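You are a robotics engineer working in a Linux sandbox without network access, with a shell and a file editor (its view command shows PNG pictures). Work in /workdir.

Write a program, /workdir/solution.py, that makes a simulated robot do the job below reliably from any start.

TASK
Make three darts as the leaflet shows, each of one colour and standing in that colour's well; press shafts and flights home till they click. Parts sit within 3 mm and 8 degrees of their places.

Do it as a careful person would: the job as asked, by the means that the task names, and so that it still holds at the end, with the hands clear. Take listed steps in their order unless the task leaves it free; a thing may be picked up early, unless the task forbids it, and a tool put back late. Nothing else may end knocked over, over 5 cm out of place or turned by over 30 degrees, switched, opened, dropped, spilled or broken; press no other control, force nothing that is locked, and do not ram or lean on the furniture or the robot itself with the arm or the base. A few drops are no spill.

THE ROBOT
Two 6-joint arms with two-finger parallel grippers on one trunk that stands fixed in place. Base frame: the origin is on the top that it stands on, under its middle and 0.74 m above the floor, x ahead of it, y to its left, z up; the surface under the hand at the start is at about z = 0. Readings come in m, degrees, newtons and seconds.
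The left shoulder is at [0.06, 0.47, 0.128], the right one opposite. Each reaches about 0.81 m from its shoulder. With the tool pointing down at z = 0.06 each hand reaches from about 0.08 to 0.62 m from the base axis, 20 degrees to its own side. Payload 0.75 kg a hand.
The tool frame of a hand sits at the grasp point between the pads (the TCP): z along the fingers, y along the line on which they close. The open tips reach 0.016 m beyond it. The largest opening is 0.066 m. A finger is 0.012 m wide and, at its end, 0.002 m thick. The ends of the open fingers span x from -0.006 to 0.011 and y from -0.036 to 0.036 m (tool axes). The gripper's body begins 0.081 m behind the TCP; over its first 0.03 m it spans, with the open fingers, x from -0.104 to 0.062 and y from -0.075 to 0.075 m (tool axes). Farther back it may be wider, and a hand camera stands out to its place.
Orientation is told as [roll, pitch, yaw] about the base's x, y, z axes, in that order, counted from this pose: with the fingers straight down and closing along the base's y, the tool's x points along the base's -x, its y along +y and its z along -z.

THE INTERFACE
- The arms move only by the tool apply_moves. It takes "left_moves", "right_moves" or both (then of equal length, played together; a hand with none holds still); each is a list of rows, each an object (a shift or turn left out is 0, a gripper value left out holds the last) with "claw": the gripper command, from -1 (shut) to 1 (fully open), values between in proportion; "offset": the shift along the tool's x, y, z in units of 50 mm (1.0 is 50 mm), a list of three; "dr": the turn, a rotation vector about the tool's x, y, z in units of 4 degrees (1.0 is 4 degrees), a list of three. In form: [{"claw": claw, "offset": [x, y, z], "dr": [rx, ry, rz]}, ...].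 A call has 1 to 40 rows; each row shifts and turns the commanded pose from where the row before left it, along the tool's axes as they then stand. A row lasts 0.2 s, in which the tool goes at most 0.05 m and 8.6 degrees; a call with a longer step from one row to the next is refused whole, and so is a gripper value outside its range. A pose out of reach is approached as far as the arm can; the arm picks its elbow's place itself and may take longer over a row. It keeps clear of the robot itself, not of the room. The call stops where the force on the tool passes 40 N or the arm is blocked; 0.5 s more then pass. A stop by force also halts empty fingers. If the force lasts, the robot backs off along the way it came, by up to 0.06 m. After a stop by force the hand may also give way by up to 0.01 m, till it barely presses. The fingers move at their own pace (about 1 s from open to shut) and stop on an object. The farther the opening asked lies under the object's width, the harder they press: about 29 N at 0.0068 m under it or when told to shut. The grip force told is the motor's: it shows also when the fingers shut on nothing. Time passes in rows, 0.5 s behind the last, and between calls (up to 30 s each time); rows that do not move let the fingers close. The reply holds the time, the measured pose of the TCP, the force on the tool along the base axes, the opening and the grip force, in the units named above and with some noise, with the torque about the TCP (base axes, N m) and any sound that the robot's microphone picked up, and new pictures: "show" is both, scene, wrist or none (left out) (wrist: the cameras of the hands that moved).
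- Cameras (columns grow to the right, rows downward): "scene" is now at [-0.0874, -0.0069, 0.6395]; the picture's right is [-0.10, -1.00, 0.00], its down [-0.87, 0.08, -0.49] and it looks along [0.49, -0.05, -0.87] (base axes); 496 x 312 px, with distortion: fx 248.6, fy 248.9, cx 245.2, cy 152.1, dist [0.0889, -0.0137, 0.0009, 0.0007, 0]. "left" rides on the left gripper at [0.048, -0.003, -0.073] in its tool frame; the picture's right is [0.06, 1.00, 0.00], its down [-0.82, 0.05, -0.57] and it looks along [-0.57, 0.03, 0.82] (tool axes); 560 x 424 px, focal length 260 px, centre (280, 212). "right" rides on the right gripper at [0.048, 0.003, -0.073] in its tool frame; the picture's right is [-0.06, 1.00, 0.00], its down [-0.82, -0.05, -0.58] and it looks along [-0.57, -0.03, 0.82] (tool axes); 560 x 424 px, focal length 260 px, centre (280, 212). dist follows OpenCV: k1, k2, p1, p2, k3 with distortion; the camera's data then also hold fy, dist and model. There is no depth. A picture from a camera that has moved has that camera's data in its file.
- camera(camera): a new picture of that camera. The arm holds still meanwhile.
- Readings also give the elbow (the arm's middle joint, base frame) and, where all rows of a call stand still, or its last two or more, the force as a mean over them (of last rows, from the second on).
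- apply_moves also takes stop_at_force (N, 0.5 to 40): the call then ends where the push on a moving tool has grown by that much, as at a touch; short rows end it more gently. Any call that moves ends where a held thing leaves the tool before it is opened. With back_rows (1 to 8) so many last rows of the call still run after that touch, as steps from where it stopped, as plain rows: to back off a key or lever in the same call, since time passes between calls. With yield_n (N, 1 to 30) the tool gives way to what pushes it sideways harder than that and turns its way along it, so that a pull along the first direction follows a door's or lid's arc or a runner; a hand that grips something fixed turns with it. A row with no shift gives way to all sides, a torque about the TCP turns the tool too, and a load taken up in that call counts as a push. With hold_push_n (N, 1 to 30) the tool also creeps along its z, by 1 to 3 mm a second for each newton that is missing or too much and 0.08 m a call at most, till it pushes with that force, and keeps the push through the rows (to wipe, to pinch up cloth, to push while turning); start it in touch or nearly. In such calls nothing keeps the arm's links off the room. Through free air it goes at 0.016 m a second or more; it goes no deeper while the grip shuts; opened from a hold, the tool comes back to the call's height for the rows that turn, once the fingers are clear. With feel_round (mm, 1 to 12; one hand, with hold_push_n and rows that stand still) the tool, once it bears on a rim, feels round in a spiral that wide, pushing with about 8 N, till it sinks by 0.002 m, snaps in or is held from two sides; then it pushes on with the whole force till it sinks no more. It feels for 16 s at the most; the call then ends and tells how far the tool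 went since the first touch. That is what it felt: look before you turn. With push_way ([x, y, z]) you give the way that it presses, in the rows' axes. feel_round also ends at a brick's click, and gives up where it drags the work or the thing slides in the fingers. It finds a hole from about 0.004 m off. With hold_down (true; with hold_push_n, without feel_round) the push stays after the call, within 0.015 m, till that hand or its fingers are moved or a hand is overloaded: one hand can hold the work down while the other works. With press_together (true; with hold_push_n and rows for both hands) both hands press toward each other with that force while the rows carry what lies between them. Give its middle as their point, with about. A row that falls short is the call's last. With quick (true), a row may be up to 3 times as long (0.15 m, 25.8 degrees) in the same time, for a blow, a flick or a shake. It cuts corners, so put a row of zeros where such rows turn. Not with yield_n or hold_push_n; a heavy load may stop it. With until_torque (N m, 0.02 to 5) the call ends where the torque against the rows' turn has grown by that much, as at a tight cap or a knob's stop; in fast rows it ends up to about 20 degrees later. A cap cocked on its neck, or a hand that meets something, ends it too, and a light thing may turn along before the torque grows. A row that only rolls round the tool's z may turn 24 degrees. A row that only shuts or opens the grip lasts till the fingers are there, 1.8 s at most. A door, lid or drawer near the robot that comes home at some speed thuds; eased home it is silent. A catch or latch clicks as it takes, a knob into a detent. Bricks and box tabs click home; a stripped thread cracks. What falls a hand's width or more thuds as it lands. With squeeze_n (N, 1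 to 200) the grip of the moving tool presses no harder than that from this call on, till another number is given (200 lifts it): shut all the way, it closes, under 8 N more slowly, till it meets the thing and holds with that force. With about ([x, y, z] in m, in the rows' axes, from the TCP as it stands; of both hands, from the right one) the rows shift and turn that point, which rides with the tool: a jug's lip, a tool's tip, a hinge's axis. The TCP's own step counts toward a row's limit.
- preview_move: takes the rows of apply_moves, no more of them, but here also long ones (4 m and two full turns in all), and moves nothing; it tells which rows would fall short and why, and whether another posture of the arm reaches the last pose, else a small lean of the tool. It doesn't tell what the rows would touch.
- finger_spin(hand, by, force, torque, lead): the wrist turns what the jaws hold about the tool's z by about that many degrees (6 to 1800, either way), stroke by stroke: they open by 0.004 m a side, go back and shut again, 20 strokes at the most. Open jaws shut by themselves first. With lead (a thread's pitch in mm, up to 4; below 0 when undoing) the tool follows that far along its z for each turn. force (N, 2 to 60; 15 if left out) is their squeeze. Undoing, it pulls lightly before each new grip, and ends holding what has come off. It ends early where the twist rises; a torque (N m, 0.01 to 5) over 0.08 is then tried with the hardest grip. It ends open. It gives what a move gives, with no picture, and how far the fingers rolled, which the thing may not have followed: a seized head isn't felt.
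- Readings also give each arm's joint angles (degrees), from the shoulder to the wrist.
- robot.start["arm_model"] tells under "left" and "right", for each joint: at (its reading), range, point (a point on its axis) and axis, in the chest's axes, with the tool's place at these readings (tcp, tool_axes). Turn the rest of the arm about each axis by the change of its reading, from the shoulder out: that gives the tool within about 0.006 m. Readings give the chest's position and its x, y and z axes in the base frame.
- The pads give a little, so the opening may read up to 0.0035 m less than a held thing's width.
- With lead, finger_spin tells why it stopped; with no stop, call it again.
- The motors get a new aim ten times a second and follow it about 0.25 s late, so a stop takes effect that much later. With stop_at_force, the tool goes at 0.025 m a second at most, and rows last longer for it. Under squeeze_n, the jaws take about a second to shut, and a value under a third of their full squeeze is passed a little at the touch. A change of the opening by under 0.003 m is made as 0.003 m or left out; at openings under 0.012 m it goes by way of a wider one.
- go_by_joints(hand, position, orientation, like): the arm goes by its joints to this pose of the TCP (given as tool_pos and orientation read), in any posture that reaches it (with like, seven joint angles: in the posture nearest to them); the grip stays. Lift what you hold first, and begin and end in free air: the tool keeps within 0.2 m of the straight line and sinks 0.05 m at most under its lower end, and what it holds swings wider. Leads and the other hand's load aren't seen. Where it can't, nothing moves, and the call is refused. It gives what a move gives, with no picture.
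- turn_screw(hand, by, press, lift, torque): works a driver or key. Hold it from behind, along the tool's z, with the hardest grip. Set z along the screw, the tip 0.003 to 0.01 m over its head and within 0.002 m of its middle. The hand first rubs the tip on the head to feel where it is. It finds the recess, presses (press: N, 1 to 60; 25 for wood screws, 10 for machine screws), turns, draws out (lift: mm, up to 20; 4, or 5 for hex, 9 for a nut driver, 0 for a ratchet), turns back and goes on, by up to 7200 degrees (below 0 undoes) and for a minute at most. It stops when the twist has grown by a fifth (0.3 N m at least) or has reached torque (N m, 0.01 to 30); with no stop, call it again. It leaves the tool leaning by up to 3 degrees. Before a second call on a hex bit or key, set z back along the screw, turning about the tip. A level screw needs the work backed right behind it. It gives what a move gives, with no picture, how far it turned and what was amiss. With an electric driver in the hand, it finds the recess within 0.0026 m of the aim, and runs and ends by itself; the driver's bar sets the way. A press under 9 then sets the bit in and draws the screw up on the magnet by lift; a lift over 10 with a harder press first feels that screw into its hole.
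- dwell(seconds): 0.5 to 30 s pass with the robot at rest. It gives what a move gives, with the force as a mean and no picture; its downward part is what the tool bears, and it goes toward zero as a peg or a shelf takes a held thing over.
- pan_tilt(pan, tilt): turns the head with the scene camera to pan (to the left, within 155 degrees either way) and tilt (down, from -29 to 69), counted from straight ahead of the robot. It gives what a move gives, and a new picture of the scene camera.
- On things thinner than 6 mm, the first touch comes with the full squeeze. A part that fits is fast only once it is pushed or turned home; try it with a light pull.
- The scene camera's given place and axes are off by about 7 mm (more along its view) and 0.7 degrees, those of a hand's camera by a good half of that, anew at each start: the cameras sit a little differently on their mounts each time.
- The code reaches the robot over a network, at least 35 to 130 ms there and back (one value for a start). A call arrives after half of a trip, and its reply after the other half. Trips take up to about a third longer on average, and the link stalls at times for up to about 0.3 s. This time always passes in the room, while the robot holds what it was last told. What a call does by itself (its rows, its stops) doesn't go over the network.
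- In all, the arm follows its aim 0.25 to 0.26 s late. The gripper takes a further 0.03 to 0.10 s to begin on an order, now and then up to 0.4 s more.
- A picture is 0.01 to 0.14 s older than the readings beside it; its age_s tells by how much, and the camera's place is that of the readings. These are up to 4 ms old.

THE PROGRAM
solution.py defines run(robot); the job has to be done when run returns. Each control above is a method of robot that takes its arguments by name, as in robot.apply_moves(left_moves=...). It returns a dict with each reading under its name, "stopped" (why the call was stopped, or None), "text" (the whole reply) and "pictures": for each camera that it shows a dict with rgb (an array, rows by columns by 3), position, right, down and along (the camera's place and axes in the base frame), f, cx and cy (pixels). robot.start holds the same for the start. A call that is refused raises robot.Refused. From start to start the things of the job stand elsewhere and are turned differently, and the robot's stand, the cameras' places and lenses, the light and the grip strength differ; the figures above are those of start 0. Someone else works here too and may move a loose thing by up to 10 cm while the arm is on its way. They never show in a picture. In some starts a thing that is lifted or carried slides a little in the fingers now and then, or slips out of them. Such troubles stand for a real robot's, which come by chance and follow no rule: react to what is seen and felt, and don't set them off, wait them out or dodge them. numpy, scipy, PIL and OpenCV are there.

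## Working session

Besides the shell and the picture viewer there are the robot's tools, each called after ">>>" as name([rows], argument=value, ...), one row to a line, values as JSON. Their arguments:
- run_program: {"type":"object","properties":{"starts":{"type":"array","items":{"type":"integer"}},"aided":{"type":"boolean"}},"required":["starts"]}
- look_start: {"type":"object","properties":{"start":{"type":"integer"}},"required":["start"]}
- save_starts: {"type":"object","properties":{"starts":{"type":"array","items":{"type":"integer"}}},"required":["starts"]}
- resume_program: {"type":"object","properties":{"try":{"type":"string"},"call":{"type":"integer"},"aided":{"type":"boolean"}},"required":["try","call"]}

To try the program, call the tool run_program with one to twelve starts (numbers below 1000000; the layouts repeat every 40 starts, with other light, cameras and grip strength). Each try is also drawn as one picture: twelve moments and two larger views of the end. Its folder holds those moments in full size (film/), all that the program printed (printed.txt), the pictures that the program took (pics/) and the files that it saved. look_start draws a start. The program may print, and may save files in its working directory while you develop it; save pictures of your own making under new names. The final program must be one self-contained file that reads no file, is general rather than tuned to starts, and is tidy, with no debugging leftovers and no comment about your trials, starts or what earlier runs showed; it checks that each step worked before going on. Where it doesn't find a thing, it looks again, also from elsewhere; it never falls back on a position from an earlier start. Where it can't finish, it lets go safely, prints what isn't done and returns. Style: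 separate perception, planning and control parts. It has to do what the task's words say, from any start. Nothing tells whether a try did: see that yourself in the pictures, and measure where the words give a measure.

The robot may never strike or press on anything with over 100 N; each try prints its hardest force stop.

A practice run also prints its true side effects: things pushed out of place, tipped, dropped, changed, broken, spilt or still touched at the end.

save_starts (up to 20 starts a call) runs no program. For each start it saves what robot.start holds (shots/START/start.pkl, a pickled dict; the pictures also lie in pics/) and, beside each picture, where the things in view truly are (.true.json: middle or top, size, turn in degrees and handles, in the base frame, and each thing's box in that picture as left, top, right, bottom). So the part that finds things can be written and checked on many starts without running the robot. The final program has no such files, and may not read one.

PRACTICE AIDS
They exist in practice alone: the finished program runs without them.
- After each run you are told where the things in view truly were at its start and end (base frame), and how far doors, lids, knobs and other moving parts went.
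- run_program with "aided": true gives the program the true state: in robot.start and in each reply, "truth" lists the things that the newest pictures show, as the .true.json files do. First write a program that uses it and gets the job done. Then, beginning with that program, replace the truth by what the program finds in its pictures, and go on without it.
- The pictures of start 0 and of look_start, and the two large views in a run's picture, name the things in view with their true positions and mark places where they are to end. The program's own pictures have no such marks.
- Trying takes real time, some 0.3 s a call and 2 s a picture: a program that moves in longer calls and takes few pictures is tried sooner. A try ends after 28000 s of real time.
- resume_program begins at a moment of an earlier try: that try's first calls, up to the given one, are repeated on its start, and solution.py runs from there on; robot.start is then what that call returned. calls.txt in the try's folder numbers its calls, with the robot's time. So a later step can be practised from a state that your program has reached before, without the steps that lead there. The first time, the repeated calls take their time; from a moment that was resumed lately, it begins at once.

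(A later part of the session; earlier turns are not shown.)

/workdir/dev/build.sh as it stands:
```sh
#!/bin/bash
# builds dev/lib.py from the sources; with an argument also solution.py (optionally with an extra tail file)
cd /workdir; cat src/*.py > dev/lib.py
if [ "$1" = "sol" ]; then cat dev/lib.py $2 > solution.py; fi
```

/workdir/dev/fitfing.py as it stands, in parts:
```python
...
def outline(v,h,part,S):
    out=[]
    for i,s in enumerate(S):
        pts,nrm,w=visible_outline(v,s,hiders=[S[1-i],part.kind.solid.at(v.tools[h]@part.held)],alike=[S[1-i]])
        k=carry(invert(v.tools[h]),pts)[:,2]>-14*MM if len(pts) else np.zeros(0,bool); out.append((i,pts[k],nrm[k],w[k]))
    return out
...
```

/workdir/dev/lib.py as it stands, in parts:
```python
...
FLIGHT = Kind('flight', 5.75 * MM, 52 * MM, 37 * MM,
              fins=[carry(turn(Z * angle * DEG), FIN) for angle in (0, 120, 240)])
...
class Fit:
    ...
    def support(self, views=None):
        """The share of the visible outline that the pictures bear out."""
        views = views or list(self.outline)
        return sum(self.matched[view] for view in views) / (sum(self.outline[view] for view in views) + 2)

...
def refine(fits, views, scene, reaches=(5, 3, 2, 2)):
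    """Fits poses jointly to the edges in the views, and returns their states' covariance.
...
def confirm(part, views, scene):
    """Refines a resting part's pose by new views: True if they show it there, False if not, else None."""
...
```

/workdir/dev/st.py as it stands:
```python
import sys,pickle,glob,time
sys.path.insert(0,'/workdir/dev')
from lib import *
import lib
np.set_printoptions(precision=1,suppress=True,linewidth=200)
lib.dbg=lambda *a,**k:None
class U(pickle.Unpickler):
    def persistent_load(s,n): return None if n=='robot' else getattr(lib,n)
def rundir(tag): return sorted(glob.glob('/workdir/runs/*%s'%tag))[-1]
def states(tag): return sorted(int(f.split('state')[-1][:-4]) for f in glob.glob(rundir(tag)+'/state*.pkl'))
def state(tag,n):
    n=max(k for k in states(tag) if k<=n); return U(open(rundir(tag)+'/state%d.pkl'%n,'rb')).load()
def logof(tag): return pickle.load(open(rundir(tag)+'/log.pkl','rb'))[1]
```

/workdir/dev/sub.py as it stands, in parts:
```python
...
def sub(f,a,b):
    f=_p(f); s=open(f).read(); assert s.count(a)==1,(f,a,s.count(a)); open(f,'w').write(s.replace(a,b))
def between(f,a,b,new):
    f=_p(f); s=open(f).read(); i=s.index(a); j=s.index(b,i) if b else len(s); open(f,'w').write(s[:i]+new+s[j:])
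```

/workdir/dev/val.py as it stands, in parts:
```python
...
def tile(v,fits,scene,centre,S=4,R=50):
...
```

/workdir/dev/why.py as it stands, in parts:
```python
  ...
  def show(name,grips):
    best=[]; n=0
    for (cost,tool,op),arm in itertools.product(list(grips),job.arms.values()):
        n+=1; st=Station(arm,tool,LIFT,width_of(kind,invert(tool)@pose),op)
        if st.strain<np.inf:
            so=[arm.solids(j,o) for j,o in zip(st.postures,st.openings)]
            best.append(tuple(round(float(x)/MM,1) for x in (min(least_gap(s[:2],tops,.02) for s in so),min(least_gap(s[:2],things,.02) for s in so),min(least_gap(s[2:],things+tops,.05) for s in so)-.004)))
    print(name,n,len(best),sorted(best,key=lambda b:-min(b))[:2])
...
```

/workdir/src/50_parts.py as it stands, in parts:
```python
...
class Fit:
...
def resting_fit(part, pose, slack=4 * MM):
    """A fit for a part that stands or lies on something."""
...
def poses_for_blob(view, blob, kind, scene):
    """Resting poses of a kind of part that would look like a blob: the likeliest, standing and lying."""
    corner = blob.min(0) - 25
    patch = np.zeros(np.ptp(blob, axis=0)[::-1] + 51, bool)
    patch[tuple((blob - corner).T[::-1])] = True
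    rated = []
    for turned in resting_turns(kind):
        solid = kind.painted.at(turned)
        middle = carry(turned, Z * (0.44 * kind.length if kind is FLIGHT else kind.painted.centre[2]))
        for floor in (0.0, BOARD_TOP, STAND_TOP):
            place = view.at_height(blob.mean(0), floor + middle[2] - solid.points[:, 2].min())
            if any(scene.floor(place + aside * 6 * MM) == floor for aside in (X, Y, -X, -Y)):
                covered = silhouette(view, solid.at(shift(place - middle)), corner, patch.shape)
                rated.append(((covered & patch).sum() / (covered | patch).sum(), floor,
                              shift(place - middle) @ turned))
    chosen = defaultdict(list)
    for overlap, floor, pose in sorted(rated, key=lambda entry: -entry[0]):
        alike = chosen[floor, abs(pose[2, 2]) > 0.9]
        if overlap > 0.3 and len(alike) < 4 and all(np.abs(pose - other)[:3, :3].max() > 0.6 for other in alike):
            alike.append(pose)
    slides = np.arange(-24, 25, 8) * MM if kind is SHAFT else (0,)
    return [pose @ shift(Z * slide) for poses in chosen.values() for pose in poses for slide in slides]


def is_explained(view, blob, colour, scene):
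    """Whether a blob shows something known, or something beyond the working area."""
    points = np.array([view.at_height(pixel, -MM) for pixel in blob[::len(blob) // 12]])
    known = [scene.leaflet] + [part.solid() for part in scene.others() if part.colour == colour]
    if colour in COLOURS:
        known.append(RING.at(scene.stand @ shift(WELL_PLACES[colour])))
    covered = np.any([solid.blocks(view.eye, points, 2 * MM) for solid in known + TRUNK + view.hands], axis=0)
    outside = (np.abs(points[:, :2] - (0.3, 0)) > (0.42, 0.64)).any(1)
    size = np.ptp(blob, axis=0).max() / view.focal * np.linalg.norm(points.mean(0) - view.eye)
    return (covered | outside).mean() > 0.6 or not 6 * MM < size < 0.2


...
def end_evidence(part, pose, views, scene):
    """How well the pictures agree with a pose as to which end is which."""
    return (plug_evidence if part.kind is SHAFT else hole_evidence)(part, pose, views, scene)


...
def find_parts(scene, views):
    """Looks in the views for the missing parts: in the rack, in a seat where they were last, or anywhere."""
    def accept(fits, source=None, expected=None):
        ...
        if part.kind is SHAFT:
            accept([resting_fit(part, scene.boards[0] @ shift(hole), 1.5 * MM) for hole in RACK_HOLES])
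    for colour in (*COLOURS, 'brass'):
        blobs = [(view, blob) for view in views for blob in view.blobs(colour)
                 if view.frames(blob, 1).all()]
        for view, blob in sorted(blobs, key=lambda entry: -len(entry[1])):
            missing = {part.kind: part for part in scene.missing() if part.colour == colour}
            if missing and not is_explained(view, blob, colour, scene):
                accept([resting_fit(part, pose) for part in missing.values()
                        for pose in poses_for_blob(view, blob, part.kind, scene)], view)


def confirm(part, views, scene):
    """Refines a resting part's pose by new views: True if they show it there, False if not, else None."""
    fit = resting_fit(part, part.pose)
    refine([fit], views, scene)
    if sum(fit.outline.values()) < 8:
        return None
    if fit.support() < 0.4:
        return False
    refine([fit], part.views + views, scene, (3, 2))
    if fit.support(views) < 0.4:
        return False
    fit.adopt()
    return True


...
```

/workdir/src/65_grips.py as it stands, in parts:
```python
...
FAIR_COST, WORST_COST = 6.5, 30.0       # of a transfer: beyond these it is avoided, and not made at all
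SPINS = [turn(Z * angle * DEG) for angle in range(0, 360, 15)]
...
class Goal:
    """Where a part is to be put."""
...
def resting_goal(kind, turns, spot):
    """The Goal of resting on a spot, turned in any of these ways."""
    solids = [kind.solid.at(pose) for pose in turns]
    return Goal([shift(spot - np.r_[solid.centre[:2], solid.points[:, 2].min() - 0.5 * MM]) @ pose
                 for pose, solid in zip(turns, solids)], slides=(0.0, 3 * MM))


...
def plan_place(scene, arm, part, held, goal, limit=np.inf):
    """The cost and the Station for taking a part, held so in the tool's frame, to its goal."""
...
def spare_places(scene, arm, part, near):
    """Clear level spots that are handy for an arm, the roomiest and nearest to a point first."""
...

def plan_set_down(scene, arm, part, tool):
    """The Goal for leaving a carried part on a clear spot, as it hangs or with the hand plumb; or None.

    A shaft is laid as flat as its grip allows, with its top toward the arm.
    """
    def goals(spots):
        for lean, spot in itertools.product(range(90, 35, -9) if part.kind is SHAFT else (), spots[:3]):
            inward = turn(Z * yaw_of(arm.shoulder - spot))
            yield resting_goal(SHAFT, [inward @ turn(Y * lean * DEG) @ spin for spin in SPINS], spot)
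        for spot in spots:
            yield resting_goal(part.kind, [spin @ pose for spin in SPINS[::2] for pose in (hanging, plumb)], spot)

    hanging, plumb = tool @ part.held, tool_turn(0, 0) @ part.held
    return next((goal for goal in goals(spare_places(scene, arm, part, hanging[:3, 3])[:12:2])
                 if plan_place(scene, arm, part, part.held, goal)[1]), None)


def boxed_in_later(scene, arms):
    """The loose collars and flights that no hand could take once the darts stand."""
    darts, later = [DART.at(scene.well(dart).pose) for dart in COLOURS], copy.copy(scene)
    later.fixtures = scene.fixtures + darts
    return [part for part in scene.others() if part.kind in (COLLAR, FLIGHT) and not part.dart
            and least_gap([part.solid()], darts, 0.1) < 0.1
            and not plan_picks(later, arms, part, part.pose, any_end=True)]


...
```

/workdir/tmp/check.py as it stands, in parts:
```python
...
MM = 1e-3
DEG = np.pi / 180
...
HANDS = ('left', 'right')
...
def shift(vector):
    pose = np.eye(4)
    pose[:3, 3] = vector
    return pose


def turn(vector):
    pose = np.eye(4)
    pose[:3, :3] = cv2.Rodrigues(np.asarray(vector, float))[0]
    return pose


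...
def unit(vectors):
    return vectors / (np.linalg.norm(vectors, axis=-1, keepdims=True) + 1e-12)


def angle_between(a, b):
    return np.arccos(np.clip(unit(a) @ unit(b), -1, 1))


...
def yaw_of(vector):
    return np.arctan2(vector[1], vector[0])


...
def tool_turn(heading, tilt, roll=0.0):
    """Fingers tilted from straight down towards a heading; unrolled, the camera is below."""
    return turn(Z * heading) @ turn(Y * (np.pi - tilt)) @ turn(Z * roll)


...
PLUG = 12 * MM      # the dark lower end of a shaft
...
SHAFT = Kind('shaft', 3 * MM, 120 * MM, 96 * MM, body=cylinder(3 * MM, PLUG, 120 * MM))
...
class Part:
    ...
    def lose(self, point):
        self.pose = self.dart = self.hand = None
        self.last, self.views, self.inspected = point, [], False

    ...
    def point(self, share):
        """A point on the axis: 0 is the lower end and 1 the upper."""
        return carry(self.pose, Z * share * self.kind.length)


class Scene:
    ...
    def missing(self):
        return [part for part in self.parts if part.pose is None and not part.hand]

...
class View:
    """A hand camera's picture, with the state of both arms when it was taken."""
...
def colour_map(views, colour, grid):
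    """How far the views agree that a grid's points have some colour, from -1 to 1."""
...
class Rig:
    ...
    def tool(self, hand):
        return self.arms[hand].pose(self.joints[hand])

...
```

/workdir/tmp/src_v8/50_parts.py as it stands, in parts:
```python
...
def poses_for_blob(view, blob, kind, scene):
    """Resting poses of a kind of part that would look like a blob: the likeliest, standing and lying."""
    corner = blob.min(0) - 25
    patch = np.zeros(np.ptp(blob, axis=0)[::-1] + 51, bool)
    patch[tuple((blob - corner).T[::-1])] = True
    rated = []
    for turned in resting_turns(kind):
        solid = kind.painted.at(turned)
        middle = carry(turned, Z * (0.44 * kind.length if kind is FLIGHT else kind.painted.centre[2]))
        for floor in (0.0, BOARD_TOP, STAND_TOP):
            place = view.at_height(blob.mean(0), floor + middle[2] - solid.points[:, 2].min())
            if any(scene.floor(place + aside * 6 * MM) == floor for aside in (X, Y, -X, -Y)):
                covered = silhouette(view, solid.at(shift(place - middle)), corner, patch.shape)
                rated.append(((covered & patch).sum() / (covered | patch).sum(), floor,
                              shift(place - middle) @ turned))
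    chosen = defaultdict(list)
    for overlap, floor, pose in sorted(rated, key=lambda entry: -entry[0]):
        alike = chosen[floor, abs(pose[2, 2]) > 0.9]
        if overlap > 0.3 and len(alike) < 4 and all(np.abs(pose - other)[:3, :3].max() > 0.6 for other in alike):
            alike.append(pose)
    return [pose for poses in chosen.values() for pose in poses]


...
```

```bash
cd /workdir; grep -n "^PLUG" src/30_things.py; cat > tmp/e.py <<'E'
from sub import *
f='src/50_parts.py'
sub(f,'''def is_explained(view''','''def leaning_poses(view, blob, colour, views):
    """Poses of a shaft that would look like a blob with one end raised, as far as the other views agree."""
    middle = blob.mean(0)
    direction = np.linalg.svd(blob - middle, full_matrices=False)[2][0]
    ends = middle + np.outer(np.quantile((blob - middle) @ direction, (0.01, 0.99)), direction)
    lines = np.array([np.linspace(*map(view.at_height, ends, heights), 12)
                      for heights in itertools.product(np.arange(2, 80, 2) * MM, repeat=2) if min(heights) < 20 * MM])
    lengths = np.linalg.norm(lines[:, 0] - lines[:, -1], axis=1)
    scores = colour_map(views, colour, lines).mean(1) - np.abs(lengths - SHAFT.length + PLUG) / (100 * MM)
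    line = lines[scores.argmax()]
    return [shift(line.mean(0)) @ turn(Z * yaw_of(axis)) @ turn(Y * np.arccos(axis[2])) @ shift(-SHAFT.painted.centre)
            for axis in unit(line[[0, -1]] - line.mean(0))]


def is_explained(view''')
sub(f,'''                accept([resting_fit(part, pose) for part in missing.values()
                        for pose in poses_for_blob(view, blob, part.kind, scene)], view)
''','''                fits = [resting_fit(part, pose) for part in missing.values()
                        for pose in poses_for_blob(view, blob, part.kind, scene)]
                if SHAFT in missing and len(views) > 1:
                    fits += [resting_fit(missing[SHAFT], pose) for pose in leaning_poses(view, blob, colour, views)]
                accept(fits, view)
''')
f='src/65_grips.py'
between(f,"def plan_set_down(","def boxed_in_later(",'''def laying_goals(arm, spots):
    """Goals from which a shaft comes to lie across a spot: the flattest first, and its top toward the arm."""
    for lean, aside, spot in itertools.product(range(90, 17, -12), (0, 45, -45, 90, -90, 180), spots):
        heading = shift(spot) @ turn(Z * (yaw_of(arm.shoulder - spot) + aside * DEG))
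        pose = heading @ shift((-SHAFT.length / 2, 0, SHAFT.radius + 0.5 * MM)) @ turn(Y * lean * DEG)
        yield Goal([pose @ spin for spin in SPINS])


def plan_set_down(scene, arm, part, tool):
    """The Goal for leaving a carried part on a clear spot, as it hangs or with the hand plumb; or None."""
    hanging = tool @ part.held
    plumb = tool_turn(0, 0) @ part.held
    spots = spare_places(scene, arm, part, hanging[:3, 3])[:12:2]
    goals = (resting_goal(part.kind, [spin @ pose for spin in SPINS[::2] for pose in (hanging, plumb)], spot)
             for spot in spots)
    for goal in laying_goals(arm, spots[:3]) if part.kind is SHAFT else ():
        if plan_place(scene, arm, part, part.held, goal, FAIR_COST)[1]:
            return goal
    return next((goal for goal in goals if plan_place(scene, arm, part, part.held, goal)[1]), None)


''')
E
PYTHONPATH=dev dev/py tmp/e.py; grep -n "def laying_goals" -B3 -A26 src/65_grips.py | tail -8; dev/py dev/final.py tmp/check.py; dev/build.sh; cd dev; cat > tlay.py <<'E'
from st import *
for tag in sys.argv[1:]:
  out=[]
  for n in states(tag):
    s=state(tag,n)
    if len(s)>1 and s[1].kind is SHAFT:
      job,p=s[:2]; sc=job.scene; t=time.time()
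      arm=job.arms[p.hand]; g=plan_set_down(sc,arm,p,job.rig.tool(p.hand))
      c,stn=plan_place(sc,arm,p,p.held,g); P=stn.tool@p.held
      out.append('t%.0f l%.0f h%.0f c%.1f %.0fs'%(angle_between(Z,-p.held[:3,2])/DEG,angle_between(Z,P[:3,2])/DEG,(yaw_of(P[:3,2])-yaw_of(arm.shoulder-P[:3,3]))/DEG,c,time.time()-t))
  print(tag[-7:],*out,sep=' | ',flush=True)
E
(timeout 200 ./py tlay.py 060_start1050 058_start2009 058_start2013 058_start2028 058_start2045 048_start272 048_start274 048_start281 > ../tmp/s1.txt 2>&1 &) ; cat > tlean.py <<'E'
from st import *
tag='061_start281'; log=logof(tag); print(states(tag))
job=state(tag,420)[0]; sc=job.scene
p=next(q for q in sc.parts if q.kind is SHAFT and q.colour=='red')
def views(a,b): return [View(r,h,job.arms,job.rig.gains[h]) for n,k,r in log[a:b] if k.get('show') for h in HANDS if h+'_moves' in k]
for a,b in ((350,353),(350,356),(350,359),(360,417),(418,425),(426,483),(484,491),(484,494),(498,508),(567,574),(575,580)):
    V=views(a,b); p.lose(np.array([.27,.17,0])); t=time.time(); find_parts(sc,V)
    print(a,b,len(V),p.pose is not None and (p.point(.5)/MM,p.pose[:3,2]*10,round(end_evidence(p,p.pose,V,sc),1)),round(time.time()-t,1),flush=True)
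E
timeout 250 ./py tlean.py; cat ../tmp/s1.txt
```

```text
55:PLUG = 12 * MM      # the dark lower end of a shaft
338-
339-
340-def boxed_in_later(scene, arms):
341-    """The loose collars and flights that no hand could take once the darts stand."""
342-    darts, later = [DART.at(scene.well(dart).pose) for dart in COLOURS], copy.copy(scene)
343-    later.fixtures = scene.fixtures + darts
344-    return [part for part in scene.others() if part.kind in (COLLAR, FLIGHT) and not part.dart
345-            and least_gap([part.solid()], darts, 0.1) < 0.1
undefined set()
2838 lines
[56, 76, 85, 105, 113, 135, 143, 176, 235, 247, 282, 311, 323, 417, 483, 494, 566, 574, 589, 595, 625, 657, 681, 696, 720, 733, 754, 767, 797, 807, 835, 847, 868]
350 353 1 False 0.3
350 356 2 (array([270.5,  98.4,  31.6]), array([-0.1, -9.7,  2.5]), -1.2) 0.5
350 359 3 (array([269.9, 101.8,  29.3]), array([-0.1, -9.7,  2.5]), -1.8) 0.3
360 417 18 (array([270.3, 104. ,  29.5]), array([-0.1, -9.7,  2.4]), np.float64(-2.9)) 3.2
418 425 2 (array([271.2, 112.9,  28.1]), array([-0. , -9.7,  2.5]), np.float64(0.6)) 1.1
426 483 18 (array([270.2, 103. ,  29.6]), array([-0.1, -9.7,  2.4]), np.float64(-3.2)) 3.0
484 491 2 (array([270.2,  92.9,  30.7]), array([ 0.1,  9.7, -2.4]), -1.2) 0.3
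484 494 3 (array([269.2, 112.4,  27.5]), array([-0.1, -9.7,  2.4]), np.float64(0.6)) 0.9
498 508 3 (array([269.7, 101. ,  32.4]), array([ 0.1,  9.7, -2.4]), np.float64(-3.6)) 1.1
567 574 2 (array([269.5,  85.6,  34.1]), array([ 0.1,  9.7, -2.5]), -1.8) 0.7
575 580 2 (array([269.6, 114.1,  25.9]), array([-0.1, -9.7,  2.5]), np.float64(1.2)) 0.8
art1050 | t34 l78 h-39 c2.4 0s | t12 l66 h-39 c2.1 1s | t0 l66 h-39 c1.3 1s
art2009 | t35 l78 h-39 c1.4 1s | t10 l66 h-39 c1.8 1s | t0 l66 h-39 c1.2 1s
art2013 | t24 l66 h-39 c0.3 1s | t11 l66 h-39 c0.9 1s | t0 l66 h-39 c0.8 1s
```

```bash
cd /workdir; cat > tmp/e.py <<'E'
from sub import *
f='src/50_parts.py'
sub(f,'''    slides = np.arange(-24, 25, 8) * MM if kind is SHAFT else (0,)
    return [pose @ shift(Z * slide) for poses in chosen.values() for pose in poses for slide in slides]
''','''    return [pose for poses in chosen.values() for pose in poses]
''')
sub(f,'''                fits = [resting_fit(part, pose) for part in missing.values()
                        for pose in poses_for_blob(view, blob, part.kind, scene)]
                if SHAFT in missing and len(views) > 1:
                    fits += [resting_fit(missing[SHAFT], pose) for pose in leaning_poses(view, blob, colour, views)]
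                accept(fits, view)
''','''                accept([fit for part in missing.values() for fit in blob_fits(view, blob, part, scene, views)], view)
''')
sub(f,'''def is_explained(view''','''def blob_fits(view, blob, part, scene, views):
    """Fits for a part that a blob may show. A shaft may lean on something, and its ends may be hidden."""
    poses = poses_for_blob(view, blob, part.kind, scene)
    if part.kind is SHAFT:
        poses += leaning_poses(view, blob, part.colour, views) if len(views) > 1 else []
        poses = [pose @ shift(Z * slide * MM) for pose in poses for slide in range(-24, 25, 8)]
    return [resting_fit(part, pose) for pose in poses]


def is_explained(view''')
E
PYTHONPATH=dev dev/py tmp/e.py; dev/py dev/final.py tmp/check.py; dev/build.sh; cd dev; timeout 250 ./py tlean.py; cat ../tmp/s1.txt; cd ..; ls runs/061_start281/pics | grep "png" | awk -F_ '$1>=350 && $1<=360 || $1>=574 && $1<=584' | tr '\n' ' '
```

```text
undefined set()
2842 lines
[56, 76, 85, 105, 113, 135, 143, 176, 235, 247, 282, 311, 323, 417, 483, 494, 566, 574, 589, 595, 625, 657, 681, 696, 720, 733, 754, 767, 797, 807, 835, 847, 868]
350 353 1 False 0.2
350 356 2 (array([270.9, 113.2,  28.5]), array([-0.1, -9.7,  2.5]), np.float64(0.6)) 0.5
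350 359 3 (array([270.1, 113.1,  26.6]), array([-0.1, -9.7,  2.5]), np.float64(2.9)) 0.7
360 417 18 (array([270.3, 111.7,  27.2]), array([-0.1, -9.7,  2.4]), np.float64(5.9)) 3.6
418 425 2 (array([270.5, 113. ,  26.6]), array([-0.1, -9.7,  2.5]), np.float64(0.6)) 0.9
426 483 18 (array([270.1, 111.7,  26.4]), array([-0.1, -9.7,  2.4]), np.float64(5.7)) 3.4
484 491 2 (array([269.8, 112.1,  27.2]), array([-0.1, -9.7,  2.5]), np.float64(0.0)) 0.5
484 494 3 (array([269.4, 112.7,  26.9]), array([-0.1, -9.7,  2.4]), np.float64(0.6)) 1.2
498 508 3 (array([269.8, 112.9,  26.9]), array([-0.1, -9.7,  2.4]), np.float64(1.2)) 1.3
567 574 2 (array([269.9, 113.6,  25.7]), array([-0.1, -9.7,  2.5]), np.float64(0.0)) 1.0
575 580 2 (array([269.6, 114.1,  25.9]), array([-0.1, -9.7,  2.5]), np.float64(1.2)) 0.9
art1050 | t34 l78 h-39 c2.4 0s | t12 l66 h-39 c2.1 1s | t0 l66 h-39 c1.3 1s
art2009 | t35 l78 h-39 c1.4 1s | t10 l66 h-39 c1.8 1s | t0 l66 h-39 c1.2 1s
art2013 | t24 l66 h-39 c0.3 1s | t11 l66 h-39 c0.9 1s | t0 l66 h-39 c0.8 1s
art2028 | t24 l66 h-39 c0.7 1s | t11 l66 h-39 c1.9 1s | t0 l66 h-39 c1.3 1s
art2045 | t23 l66 h-39 c0.3 1s | t11 l66 h-39 c1.4 1s | t1 l66 h-39 c0.8 1s
tart272 | t23 l66 h-39 c0.8 1s | t11 l66 h-39 c1.3 1s | t2 l66 h-39 c0.9 1s
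tart274 | t24 l66 h-39 c0.5 0s | t11 l66 h-39 c0.8 1s | t1 l66 h-39 c1.0 1s
Traceback (most recent call last):
  File "/workdir/dev/tlay.py", line 4, in <module>
    for n in states(tag):
             ~~~~~~^^^^^
  File "/workdir/dev/st.py", line 10, in states
    def states(tag): return sorted(int(f.split('state')[-1][:-4]) for f in glob.glob(rundir(tag)+'/state*.pkl'))
                                                                                     ~~~~~~^^^^^
  File "/workdir/dev/st.py", line 9, in rundir
    def rundir(tag): return sorted(glob.glob('/workdir/runs/*%s'%tag))[-1]
                            ~~~~~~~~~~~~~~~~~~~~~~~~~~~~~~~~~~~~~~~~~~^^^^
IndexError: list index out of range
350_left.png 350_right.png 353_left.png 353_right.png 575_left.png 578_left.png 581_left.png 584_left.png 
```

```bash
cd /workdir; cp -r src tmp/src_v15; dev/build.sh sol dev/tail_lay.py
```

```text
(no output)
```

>>> run_program(starts=[281,284,287], aided=true)

```text
start 281: the program ran to its end; ended at 981 s after 608 calls; force stops 0; side effects: none; picture: runs/062_start281/film.png
truly, at the start (base frame, m): dart stand middle [0.279, -0.038, 0.016], turned -89.0 degrees; red dart nose middle [0.157, -0.13, 0.014], turned -27.0 degrees; blue dart nose middle [0.299, 0.401, 0.014], turned 172.0 degrees; brass collar middle [0.371, -0.143, 0.006], turned 67.0 degrees; green dart nose middle [0.339, 0.192, 0.023], turned -129.0 degrees; red dart shaft middle [0.38, 0.173, 0.071], turned -90.0 degrees; red dart flight middle [0.462, -0.36, 0.023], turned -8.0 degrees; blue dart shaft middle [0.38, 0.303, 0.071], turned -90.0 degrees; blue dart flight middle [0.178, -0.204, 0.023], turned 4.0 degrees; green dart shaft middle [0.38, 0.238, 0.071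], turned -90.0 degrees; green dart flight middle [0.172, -0.385, 0.023], turned 173.0 degrees; shaft board middle [0.32, 0.238, 0.017], turned -90.0 degrees; flight board middle [0.32, -0.293, 0.011], turned -90.0 degrees; dart leaflet middle [0.566, -0.028, 0.133], turned -90.0 degrees
truly, at the end (base frame, m): dart stand middle [0.279, -0.038, 0.016], turned -89.0 degrees; red dart nose middle [0.278, 0.037, 0.036], turned -25.0 degrees; blue dart nose middle [0.28, -0.039, 0.036], turned 8.0 degrees; brass collar middle [0.28, -0.113, 0.056], turned 80.0 degrees; green dart nose middle [0.281, -0.114, 0.036], turned 152.0 degrees; brass collar middle [0.28, -0.038, 0.056], turned -58.0 degrees; red dart shaft middle [0.278, 0.037, 0.096], turned -77.0 degrees; red dart flight middle [0.281, 0.041, 0.166], turned 149.0 degrees; blue dart shaft middle [0.28, -0.039, 0.096], turned -74.0 degrees; blue dart flight middle [0.28, -0.034, 0.166], turned 180.0 degrees; green dart shaft middle [0.281, -0.114, 0.096], turned -46.0 degrees; green dart flight middle [0.285, -0.111, 0.166], turned 117.0 degrees; flight board middle [0.32, -0.293, 0.011], turned -90.0 degrees; shaft board middle [0.32, 0.238, 0.017], turned -90.0 degrees; dart leaflet middle [0.566, -0.028, 0.133], turned -90.0 degrees
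Setback with the green dart: forced.
Setback with the blue dart: forced.
Setback with the red dart: forced.
All three darts are made.

start 284: the program ran to its end; ended at 1175 s after 731 calls; force stops 0; side effects: none; picture: runs/062_start284/film.png
truly, at the start (base frame, m): dart stand middle [0.242, -0.041, 0.016], turned -82.0 degrees; red dart nose middle [0.387, -0.001, 0.014], turned -37.0 degrees; brass collar middle [0.448, -0.287, 0.015], turned 147.0 degrees; blue dart nose middle [0.34, 0.162, 0.023], turned -103.0 degrees; brass collar middle [0.219, -0.275, 0.015], turned -104.0 degrees; green dart nose middle [0.363, 0.253, 0.023], turned 134.0 degrees; brass collar middle [0.366, -0.169, 0.006], turned 61.0 degrees; red dart shaft middle [0.391, 0.151, 0.071], turned -91.0 degrees; red dart flight middle [0.285, -0.384, 0.023], turned 159.0 degrees; blue dart shaft middle [0.393, 0.281, 0.071], turned -91.0 degrees; blue dart flight middle [0.363, -0.069, 0.014], turned -39.0 degrees; green dart shaft middle [0.392, 0.216, 0.071], turned -91.0 degrees; green dart flight middle [0.225, -0.383, 0.023], turned -57.0 degrees; shaft board middle [0.332, 0.217, 0.017], turned -91.0 degrees; flight board middle [0.322, -0.314, 0.011], turned -91.0 degrees; dart leaflet middle [0.573, -0.054, 0.133], turned -91.0 degrees
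truly, at the end (base frame, m): dart stand middle [0.241, -0.04, 0.016], turned -82.0 degrees; red dart nose middle [0.23, 0.034, 0.036], turned -38.0 degrees; brass collar middle [0.252, -0.114, 0.056], turned 11.0 degrees; blue dart nose middle [0.241, -0.04, 0.036], turned 110.0 degrees; brass collar middle [0.241, -0.04, 0.056], turned 8.0 degrees; green dart nose middle [0.252, -0.114, 0.036], turned 59.0 degrees; brass collar middle [0.23, 0.034, 0.056], turned 72.0 degrees; red dart shaft middle [0.23, 0.034, 0.096], turned -13.0 degrees; red dart flight middle [0.232, 0.039, 0.166], turned 163.0 degrees; blue dart shaft middle [0.241, -0.04, 0.096], turned -43.0 degrees; blue dart flight middle [0.237, -0.037, 0.166], turned -135.0 degrees; green dart shaft middle [0.252, -0.114, 0.096], turned -44.0 degrees; green dart flight middle [0.257, -0.114, 0.166], turned 92.0 degrees; flight board middle [0.322, -0.314, 0.011], turned -91.0 degrees; shaft board middle [0.33, 0.218, 0.017], turned -91.0 degrees; dart leaflet middle [0.573, -0.054, 0.133], turned -91.0 degrees
Setback with the green dart: forced.
Setback with the blue dart: forced.
Setback with the red dart: forced.
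All three darts are made.

start 287: the program ran to its end; ended at 1001 s after 645 calls; force stops 0; side effects: none; picture: runs/062_start287/film.png
truly, at the start (base frame, m): dart stand middle [0.299, -0.002, 0.016], turned -82.0 degrees; red dart nose middle [0.212, 0.289, 0.023], turned 94.0 degrees; brass collar middle [0.412, 0.097, 0.006], turned -40.0 degrees; blue dart nose middle [0.384, 0.361, 0.023], turned 157.0 degrees; brass collar middle [0.215, -0.189, 0.015], turned -10.0 degrees; green dart nose middle [0.199, 0.013, 0.014], turned 62.0 degrees; brass collar middle [0.272, -0.396, 0.007], turned 4.0 degrees; red dart shaft middle [0.379, 0.194, 0.071], turned -91.0 degrees; red dart flight middle [0.207, -0.278, 0.023], turned -29.0 degrees; blue dart shaft middle [0.381, 0.324, 0.071], turned -91.0 degrees; blue dart flight middle [0.419, -0.145, 0.014], turned 46.0 degrees; green dart shaft middle [0.38, 0.259, 0.071], turned -91.0 degrees; green dart flight middle [0.353, -0.325, 0.023], turned -76.0 degrees; flight board middle [0.312, -0.271, 0.011], turned -91.0 degrees; shaft board middle [0.32, 0.26, 0.017], turned -91.0 degrees; dart leaflet middle [0.562, -0.009, 0.133], turned -91.0 degrees
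truly, at the end (base frame, m): dart stand middle [0.299, -0.002, 0.016], turned -82.0 degrees; red dart nose middle [0.29, 0.072, 0.036], turned -145.0 degrees; brass collar middle [0.3, -0.003, 0.056], turned 3.0 degrees; blue dart nose middle [0.3, -0.002, 0.036], turned 157.0 degrees; brass collar middle [0.31, -0.077, 0.056], turned -11.0 degrees; green dart nose middle [0.31, -0.077, 0.036], turned 62.0 degrees; red dart shaft middle [0.29, 0.072, 0.096], turned 150.0 degrees; red dart flight middle [0.29, 0.077, 0.166], turned 172.0 degrees; blue dart shaft middle [0.3, -0.002, 0.096], turned 75.0 degrees; blue dart flight middle [0.304, -0.004, 0.166], turned 74.0 degrees; green dart shaft middle [0.31, -0.077, 0.096], turned -75.0 degrees; green dart flight middle [0.314, -0.074, 0.166], turned 123.0 degrees; shaft board middle [0.319, 0.261, 0.017], turned -91.0 degrees; flight board middle [0.312, -0.271, 0.011], turned -91.0 degrees; dart leaflet middle [0.562, -0.009, 0.133], turned -91.0 degrees
Setback with the green dart: forced.
Setback with the blue dart: forced.
Setback with the red dart: forced.
All three darts are made.
```

```bash
cd /workdir; dev/py dev/final.py; cp solution.py tmp/final_v15.py; cd dev; ./py audit.py 062_start281 062_start284 062_start287 060_start1050; grep -h "WIDER" ../runs/062_*/trace.txt; sed -n 506,580p ../runs/060_start1050/trace.txt | grep -v "travel\|saved\|register\|held " | cut -c1-170; grep -n "" ../runs/060_start1050/tiles.txt | tr ' ' '\n' | grep -n "^49[0-9]\|^510\|^582"
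```

```text
undefined set()
2842 lines
tart281 OK F17 EAS3 TOU2 | |  174 264.1 SETBACK green shaft forced   249 386.3 SETBACK blue shaft forced   321 503.2 SETBACK red shaft forced 
tart284 OK F15 DET2 JAM2 EAS2 ent1 | |  195 302.2 SETBACK green shaft forced   273 424.9 SETBACK blue shaft forced   343 540.1 SETBACK red shaft forced 
tart287 OK F17 DET2 EAS1 TOU1 | |  155 224.2 SETBACK green shaft forced   225 338.8 SETBACK blue shaft forced   308 474.1 SETBACK red shaft forced 
art1050 OK F18 DET1 EAS3 sur2 | blue nose@88-94:53 |  94 134.0 SETBACK blue nose the blue nose is not where it was   494 751.8 SETBACK red flight the red flight is not where it was   510 771.6 SETBACK red flight the red flight is not where it was   582 861.6 SETBACK red flight the red flight is not where it was 
 484 739.4 red flight by left cost 3.1 tilt 34.00
 488 742.6   reach True moved 0.3 turned 1.6 [-1.6  1.2 44.5]
 490 745.6    settle [-0.7  1.   0.6]
 491 747.4    settle [ 1.8 -0.5  0.5]
 492 749.2    settle [-1.   1.  -0.6]
 493 751.0    settle [ 0.2  0.5 -0.4]
 494 751.8   reach False moved 0.0 turned 0.0 [-0.6  0.1  0.1] | err [-3.   0.8  3.4] t84
 494 751.8 SETBACK red flight the red flight is not where it was 
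 500 759.4   search red flight [ 369.  -139.2   25. ] 1 [ 369.8 -138.6   16.8] None
 500 759.4 red flight by left cost 4.2 tilt 34.00
 504 762.1   reach True moved 1.8 turned 5.0 [-1.7 -0.2 43.6]
 506 765.4    settle [ 4.5 -0.5 -0.8]
 507 767.2    settle [0.3 1.2 0.3]
 508 769.0    settle [-0.8  1.  -0.7]
 509 770.8    settle [ 0.4  0.5 -1.2]
 510 771.6   reach False moved 0.0 turned 0.0 [-1.3  0.  -0.3] | err [-2.7  1.9  3.4] t84
 510 771.6 SETBACK red flight the red flight is not where it was 
 516 776.6   search red flight [ 369.3 -138.1   25. ] 1 [ 369.7 -138.8   17.2] None
 574 846.3   stand 77.14 0.19
 574 846.3   borne out [0.72, 0.95, 0.97]
 574 846.3   survey [277.2 -41.    0. ] []
 574 846.3 red flight by left cost 3.0 tilt 34.00
 578 855.9   reach True moved 0.4 turned 1.4 [ 3.2  8.4 40.4]
 580 859.0    settle [0.6 1.  0.2]
 581 860.8    settle [ 0.3  0.1 -0.6]
 582 861.6   reach False moved 0.0 turned 0.0 [-0.5 -0.2 -0.3] | err [-3.2  0.8  3.4] t84
 582 861.6 SETBACK red flight the red flight is not where it was 
 588 867.9   search red flight [ 368.8 -139.2   25. ] 1 [ 369.4 -139.1   17.5] None
 588 867.9 red flight by left cost 3.8 tilt 34.00
 594 874.3   reach True moved 1.0 turned 4.2 [-1.9  0.8 42.4]
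 596 877.6    settle [ 2.4 -1.   0.6]
 597 879.4    settle [-0.9  0.5 -0.7]
 598 881.2    settle [-1.5  0.6  0.9]
 599 883.0    settle [ 1.8 -0.7  0.4]
 600 884.8    settle [-0.4 -0.1  0.1]
 601 885.6   reach True moved 0.4 turned 0.3 [ 0.8  0.  -0.3] | err [-2.7  1.9  2.8] t84
 602 886.9   grip 10.50 33.00 purchase 14.44
 608 903.5    purchase 13.25
 608 903.5     support red flight [2.6 9.1] [25, 73] [ 0.  -0.  -0.1] [-0.3  0.1 -0.2]
88:494
89:510
90:582
```

```bash
cd /workdir/dev; cat > tfl.py <<'E'
from val import *
tag='060_start1050'; log=logof(tag); T=[]
for s,n0,n in ((484,488,494),(500,504,510),(574,578,582)):
    job=state(tag,s)[0]; sc=job.scene; p=next(q for q in sc.parts if q.kind is FLIGHT and q.colour=='red')
    V=lambda n:[View(log[n-1][2],'left',job.arms,job.rig.gains['left'])]
    confirm(p,V(n0),sc); v=V(n); fit=resting_fit(p,p.pose); a=tile(v[0],[fit],sc,p.point(.5),S=2,R=130)
    refine([fit],v,sc); print(n,round(fit.support(),2),sum(fit.outline.values()),fit.state[:3]/MM,fit.state[3:]/DEG,end=' -> ')
    refine([fit],p.views+v,sc,(3,2)); print(round(fit.support(v),2),fit.state[:3]/MM,fit.state[3:]/DEG)
    T.append(np.vstack([a[:400],tile(v[0],[fit],sc,p.point(.5),S=2,R=130)[:400]]))
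cv2.imwrite('/workdir/tmp/a.png',np.hstack(T))
E
./py tfl.py
```

```text
494 0.37 64.02125010570705 [-0.4  0.9 -0.8] [ 0.1  0.2 -0.9] -> 0.36 [ 0.2  0.3 -0.5] [ 0.5 -0.  -0.1]
510 0.31 61.997748131882474 [-1.3 -0.5 -1. ] [-3.7  0.1  0.3] -> 0.33 [-0.1 -0.  -0.5] [ 0.   0.  -0.2]
582 0.31 61.72013106181225 [-0.6  0.7 -0.6] [-2.   0.2 -1.3] -> 0.29 [ 0.1  0.2 -0.2] [ 0.2 -0.2 -0.1]
```

View /workdir/tmp/a.png

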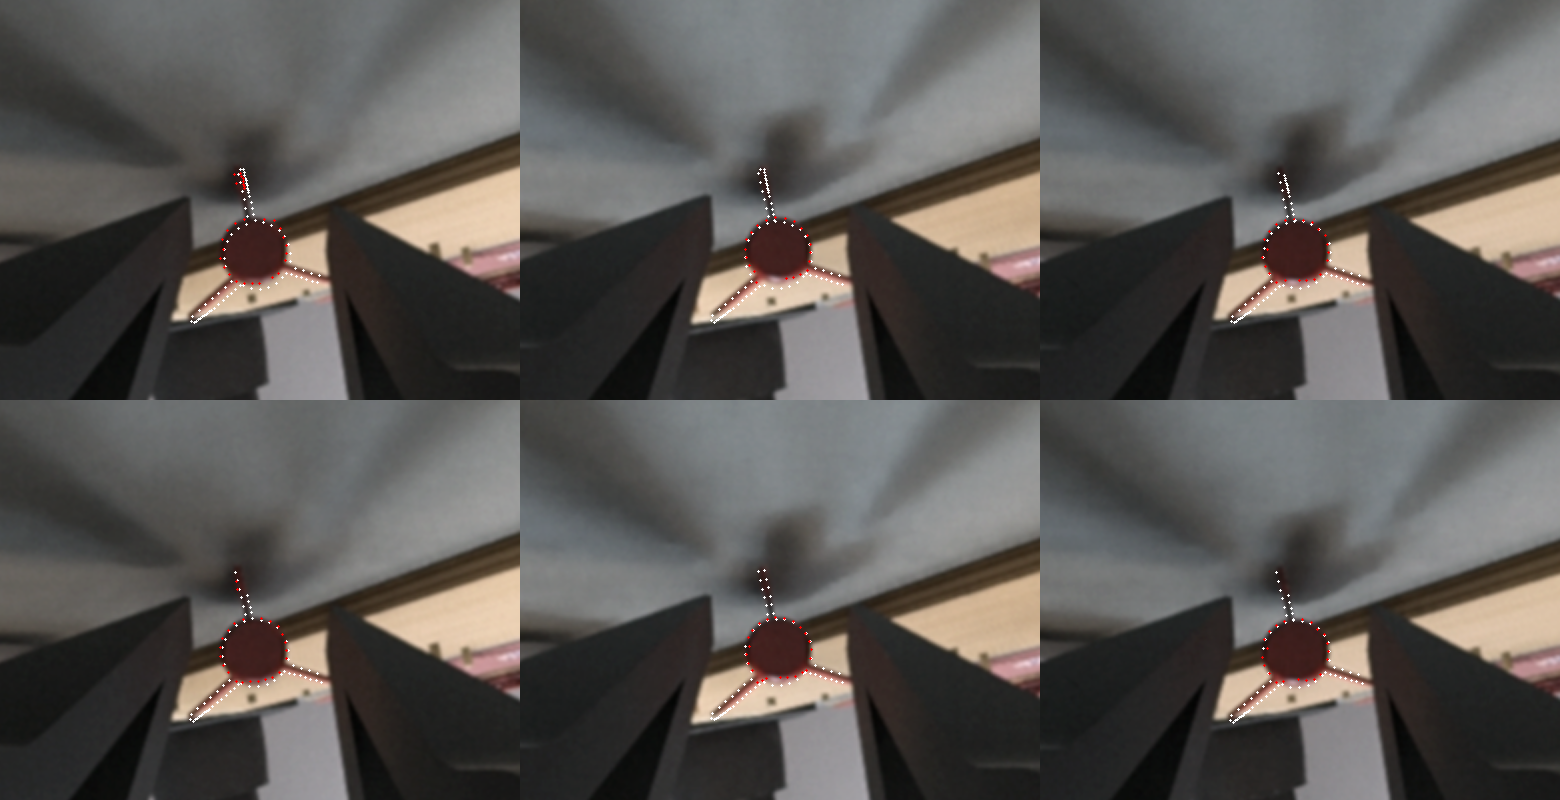

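```bash
cd /workdir; cat > tmp/e.py <<'E'
from sub import *
f='src/50_parts.py'
sub(f,'''    if fit.support() < 0.4:
        return False
    refine([fit], part.views + views, scene, (3, 2))
    if fit.support(views) < 0.4:
        return False
''','''    along = max(abs(unit(view.eye - part.point(0.5)) @ part.pose[:3, 2]) for view in views)
    least = 0.2 if part.kind.fins and along > 0.94 else 0.4     # fins hardly show edge-on
    if fit.support() < least:
        return False
    refine([fit], part.views + views, scene, (3, 2))
    if fit.support(views) < least:
        return False
''')
E
PYTHONPATH=dev dev/py tmp/e.py; dev/build.sh; cd dev; cat > tfl2.py <<'E'
from st import *
import copy
tag='060_start1050'; log=logof(tag)
for s,n0,n in ((484,488,494),(500,504,510),(574,578,582)):
    job=state(tag,s)[0]; sc=job.scene; p=next(q for q in sc.parts if q.kind is FLIGHT and q.colour=='red')
    V=lambda n:[View(log[n-1][2],'left',job.arms,job.rig.gains['left'])]
    confirm(p,V(n0),sc); pose,views=p.pose,list(p.views); out=[]
    for d in (0,6,12,25):
        p.pose,p.views=shift(np.cross(pose[:3,2],Z)*d*MM)@pose,list(views); out.append(confirm(p,V(n),sc))
    print(n,out,confirm(p,[],sc))
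E
./py tfl2.py; cd ..; dev/py dev/final.py; cp solution.py tmp/final_v16.py; cp -r src tmp/src_v16; diff tmp/final_v14.py solution.py
```

```text
494 [True, True, False, False] None
510 [True, False, False, False] None
582 [True, False, False, False] None
undefined set()
2844 lines
999a1000
> PLAIN_SUPPORT = 0.55        # a part is plainly seen where so much of its outline is borne out
1043a1045,1049
> def lies_flat(kind, pose):
>     """Whether it is a shaft that lies too nearly level to have one end on a board."""
>     return kind is SHAFT and abs(pose[2, 2]) < 0.8 * BOARD_TOP / kind.length
> 
> 
1045c1051
<     """The pose of a short part turned about its middle until it is plumb or level, if it nearly is."""
---
>     """The pose of a short part or lying shaft turned about its middle until it is plumb or level, if it nearly is."""
1048c1054
<     if not kind.holes or angle_between(axis, true) > 10 * DEG:
---
>     if not (kind.holes and angle_between(axis, true) < 10 * DEG or lies_flat(kind, pose)):
1174,1175c1180,1203
<     slides = np.arange(-24, 25, 8) * MM if kind is SHAFT else (0,)
<     return [pose @ shift(Z * slide) for poses in chosen.values() for pose in poses for slide in slides]
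---
>     return [pose for poses in chosen.values() for pose in poses]
> 
> 
> def leaning_poses(view, blob, colour, views):
>     """Poses of a shaft that would look like a blob with one end raised, as far as the other views agree."""
>     middle = blob.mean(0)
>     direction = np.linalg.svd(blob - middle, full_matrices=False)[2][0]
>     ends = middle + np.outer(np.quantile((blob - middle) @ direction, (0.01, 0.99)), direction)
>     lines = np.array([np.linspace(*map(view.at_height, ends, heights), 12)
>                       for heights in itertools.product(np.arange(2, 80, 2) * MM, repeat=2) if min(heights) < 20 * MM])
>     lengths = np.linalg.norm(lines[:, 0] - lines[:, -1], axis=1)
>     scores = colour_map(views, colour, lines).mean(1) - np.abs(lengths - SHAFT.length + PLUG) / (100 * MM)
>     line = lines[scores.argmax()]
>     return [shift(line.mean(0)) @ turn(Z * yaw_of(axis)) @ turn(Y * np.arccos(axis[2])) @ shift(-SHAFT.painted.centre)
>             for axis in unit(line[[0, -1]] - line.mean(0))]
> 
> 
> def blob_fits(view, blob, part, scene, views):
>     """Fits for a part that a blob may show. A shaft may lean on something, and its ends may be hidden."""
>     poses = poses_for_blob(view, blob, part.kind, scene)
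>     if part.kind is SHAFT:
>         poses += leaning_poses(view, blob, part.colour, views) if len(views) > 1 else []
>         poses = [pose @ shift(Z * slide * MM) for pose in poses for slide in range(-24, 25, 8)]
>     return [resting_fit(part, pose) for pose in poses]
1298,1299c1326
<                 accept([resting_fit(part, pose) for part in missing.values()
<                         for pose in poses_for_blob(view, blob, part.kind, scene)], view)
---
>                 accept([fit for part in missing.values() for fit in blob_fits(view, blob, part, scene, views)], view)
1308c1335,1337
<     if fit.support() < 0.4:
---
>     along = max(abs(unit(view.eye - part.point(0.5)) @ part.pose[:3, 2]) for view in views)
>     least = 0.2 if part.kind.fins and along > 0.94 else 0.4     # fins hardly show edge-on
>     if fit.support() < least:
1311c1340
<     if fit.support(views) < 0.4:
---
>     if fit.support(views) < least:
1420a1450,1459
>     def best_trial(self, drifts):
>         """The best pair of fits that begin with the target shifted in one of these ways, and their covariance."""
>         load, host = self.fits
>         trials = [[replace(load, start=load.start @ turn(Z * spin)),
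>                    replace(host, start=shift(drift) @ host.start, pivot=shift(drift) @ host.pivot)]
>                   for drift in drifts for spin in self.part.kind.spins]
>         covariances = [refine(fits, self.views, self.scene, (6, 3, 2, 2)) for fits in trials]
>         best = max(range(len(trials)), key=lambda i: sum(fit.support() for fit in trials[i]) + 0.03 * (i == 0))
>         return trials[best], covariances[best]
> 
1427c1466
<         drifts = [0 * Z] if self.views else [0 * Z, views[-1].drift(self.target.point(1))]
---
>         first, watcher = not self.views, views[-1]
1429,1435c1468,1474
<         load, host = self.fits
<         trials = [[replace(load, start=load.start @ turn(Z * spin)),
<                    replace(host, start=shift(drift) @ host.start, pivot=shift(drift) @ host.pivot)]
<                   for drift in drifts for spin in self.part.kind.spins]
<         covariances = [refine(fits, self.views, self.scene, (6, 3, 2, 2)) for fits in trials]
<         best = max(range(len(trials)), key=lambda i: sum(fit.support() for fit in trials[i]) + 0.03 * (i == 0))
<         self.fits = trials[best]
---
>         fits, covariance = self.best_trial([0 * Z, watcher.drift(self.target.point(1))] if first else [0 * Z])
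>         if first and self.target.kind is not SHAFT and fits[1].best_support(views) < PLAIN_SUPPORT:
>             around = np.vstack([circle(4.5 * MM, 0, 6), circle(9 * MM, 0, 12)])
>             wider = self.best_trial(around @ watcher.pose[:3, :3].T)
>             if wider[0][1].best_support(views) > PLAIN_SUPPORT + 0.1:
>                 fits, covariance = wider
>         self.fits = fits
1445c1484
<         return offset @ covariances[best] @ offset.T
---
>         return offset @ covariance @ offset.T
1680c1719
<     return shift(-Z * gap) @ pose if kind.holes and abs(gap) < 3.5 * MM else pose
---
>     return shift(-Z * gap) @ pose if (kind.holes or lies_flat(kind, pose)) and abs(gap) < 3.5 * MM else pose
1877a1917,1924
> def laying_goals(arm, spots):
>     """Goals from which a shaft comes to lie across a spot: the flattest first, and its top toward the arm."""
>     for lean, aside, spot in itertools.product(range(90, 17, -12), (0, 45, -45, 90, -90, 180), spots):
>         heading = shift(spot) @ turn(Z * (yaw_of(arm.shoulder - spot) + aside * DEG))
>         pose = heading @ shift((-SHAFT.length / 2, 0, SHAFT.radius + 0.5 * MM)) @ turn(Y * lean * DEG)
>         yield Goal([pose @ spin for spin in SPINS])
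> 
> 
1882,1884c1929,1933
<     for spot in spare_places(scene, arm, part, hanging[:3, 3])[:12:2]:
<         goal = resting_goal(part.kind, [spin @ pose for spin in SPINS[::2] for pose in (hanging, plumb)], spot)
<         if plan_place(scene, arm, part, part.held, goal)[1]:
---
>     spots = spare_places(scene, arm, part, hanging[:3, 3])[:12:2]
>     goals = (resting_goal(part.kind, [spin @ pose for spin in SPINS[::2] for pose in (hanging, plumb)], spot)
>              for spot in spots)
>     for goal in laying_goals(arm, spots[:3]) if part.kind is SHAFT else ():
>         if plan_place(scene, arm, part, part.held, goal, FAIR_COST)[1]:
1886c1935
<     return None
---
>     return next((goal for goal in goals if plan_place(scene, arm, part, part.held, goal)[1]), None)
```

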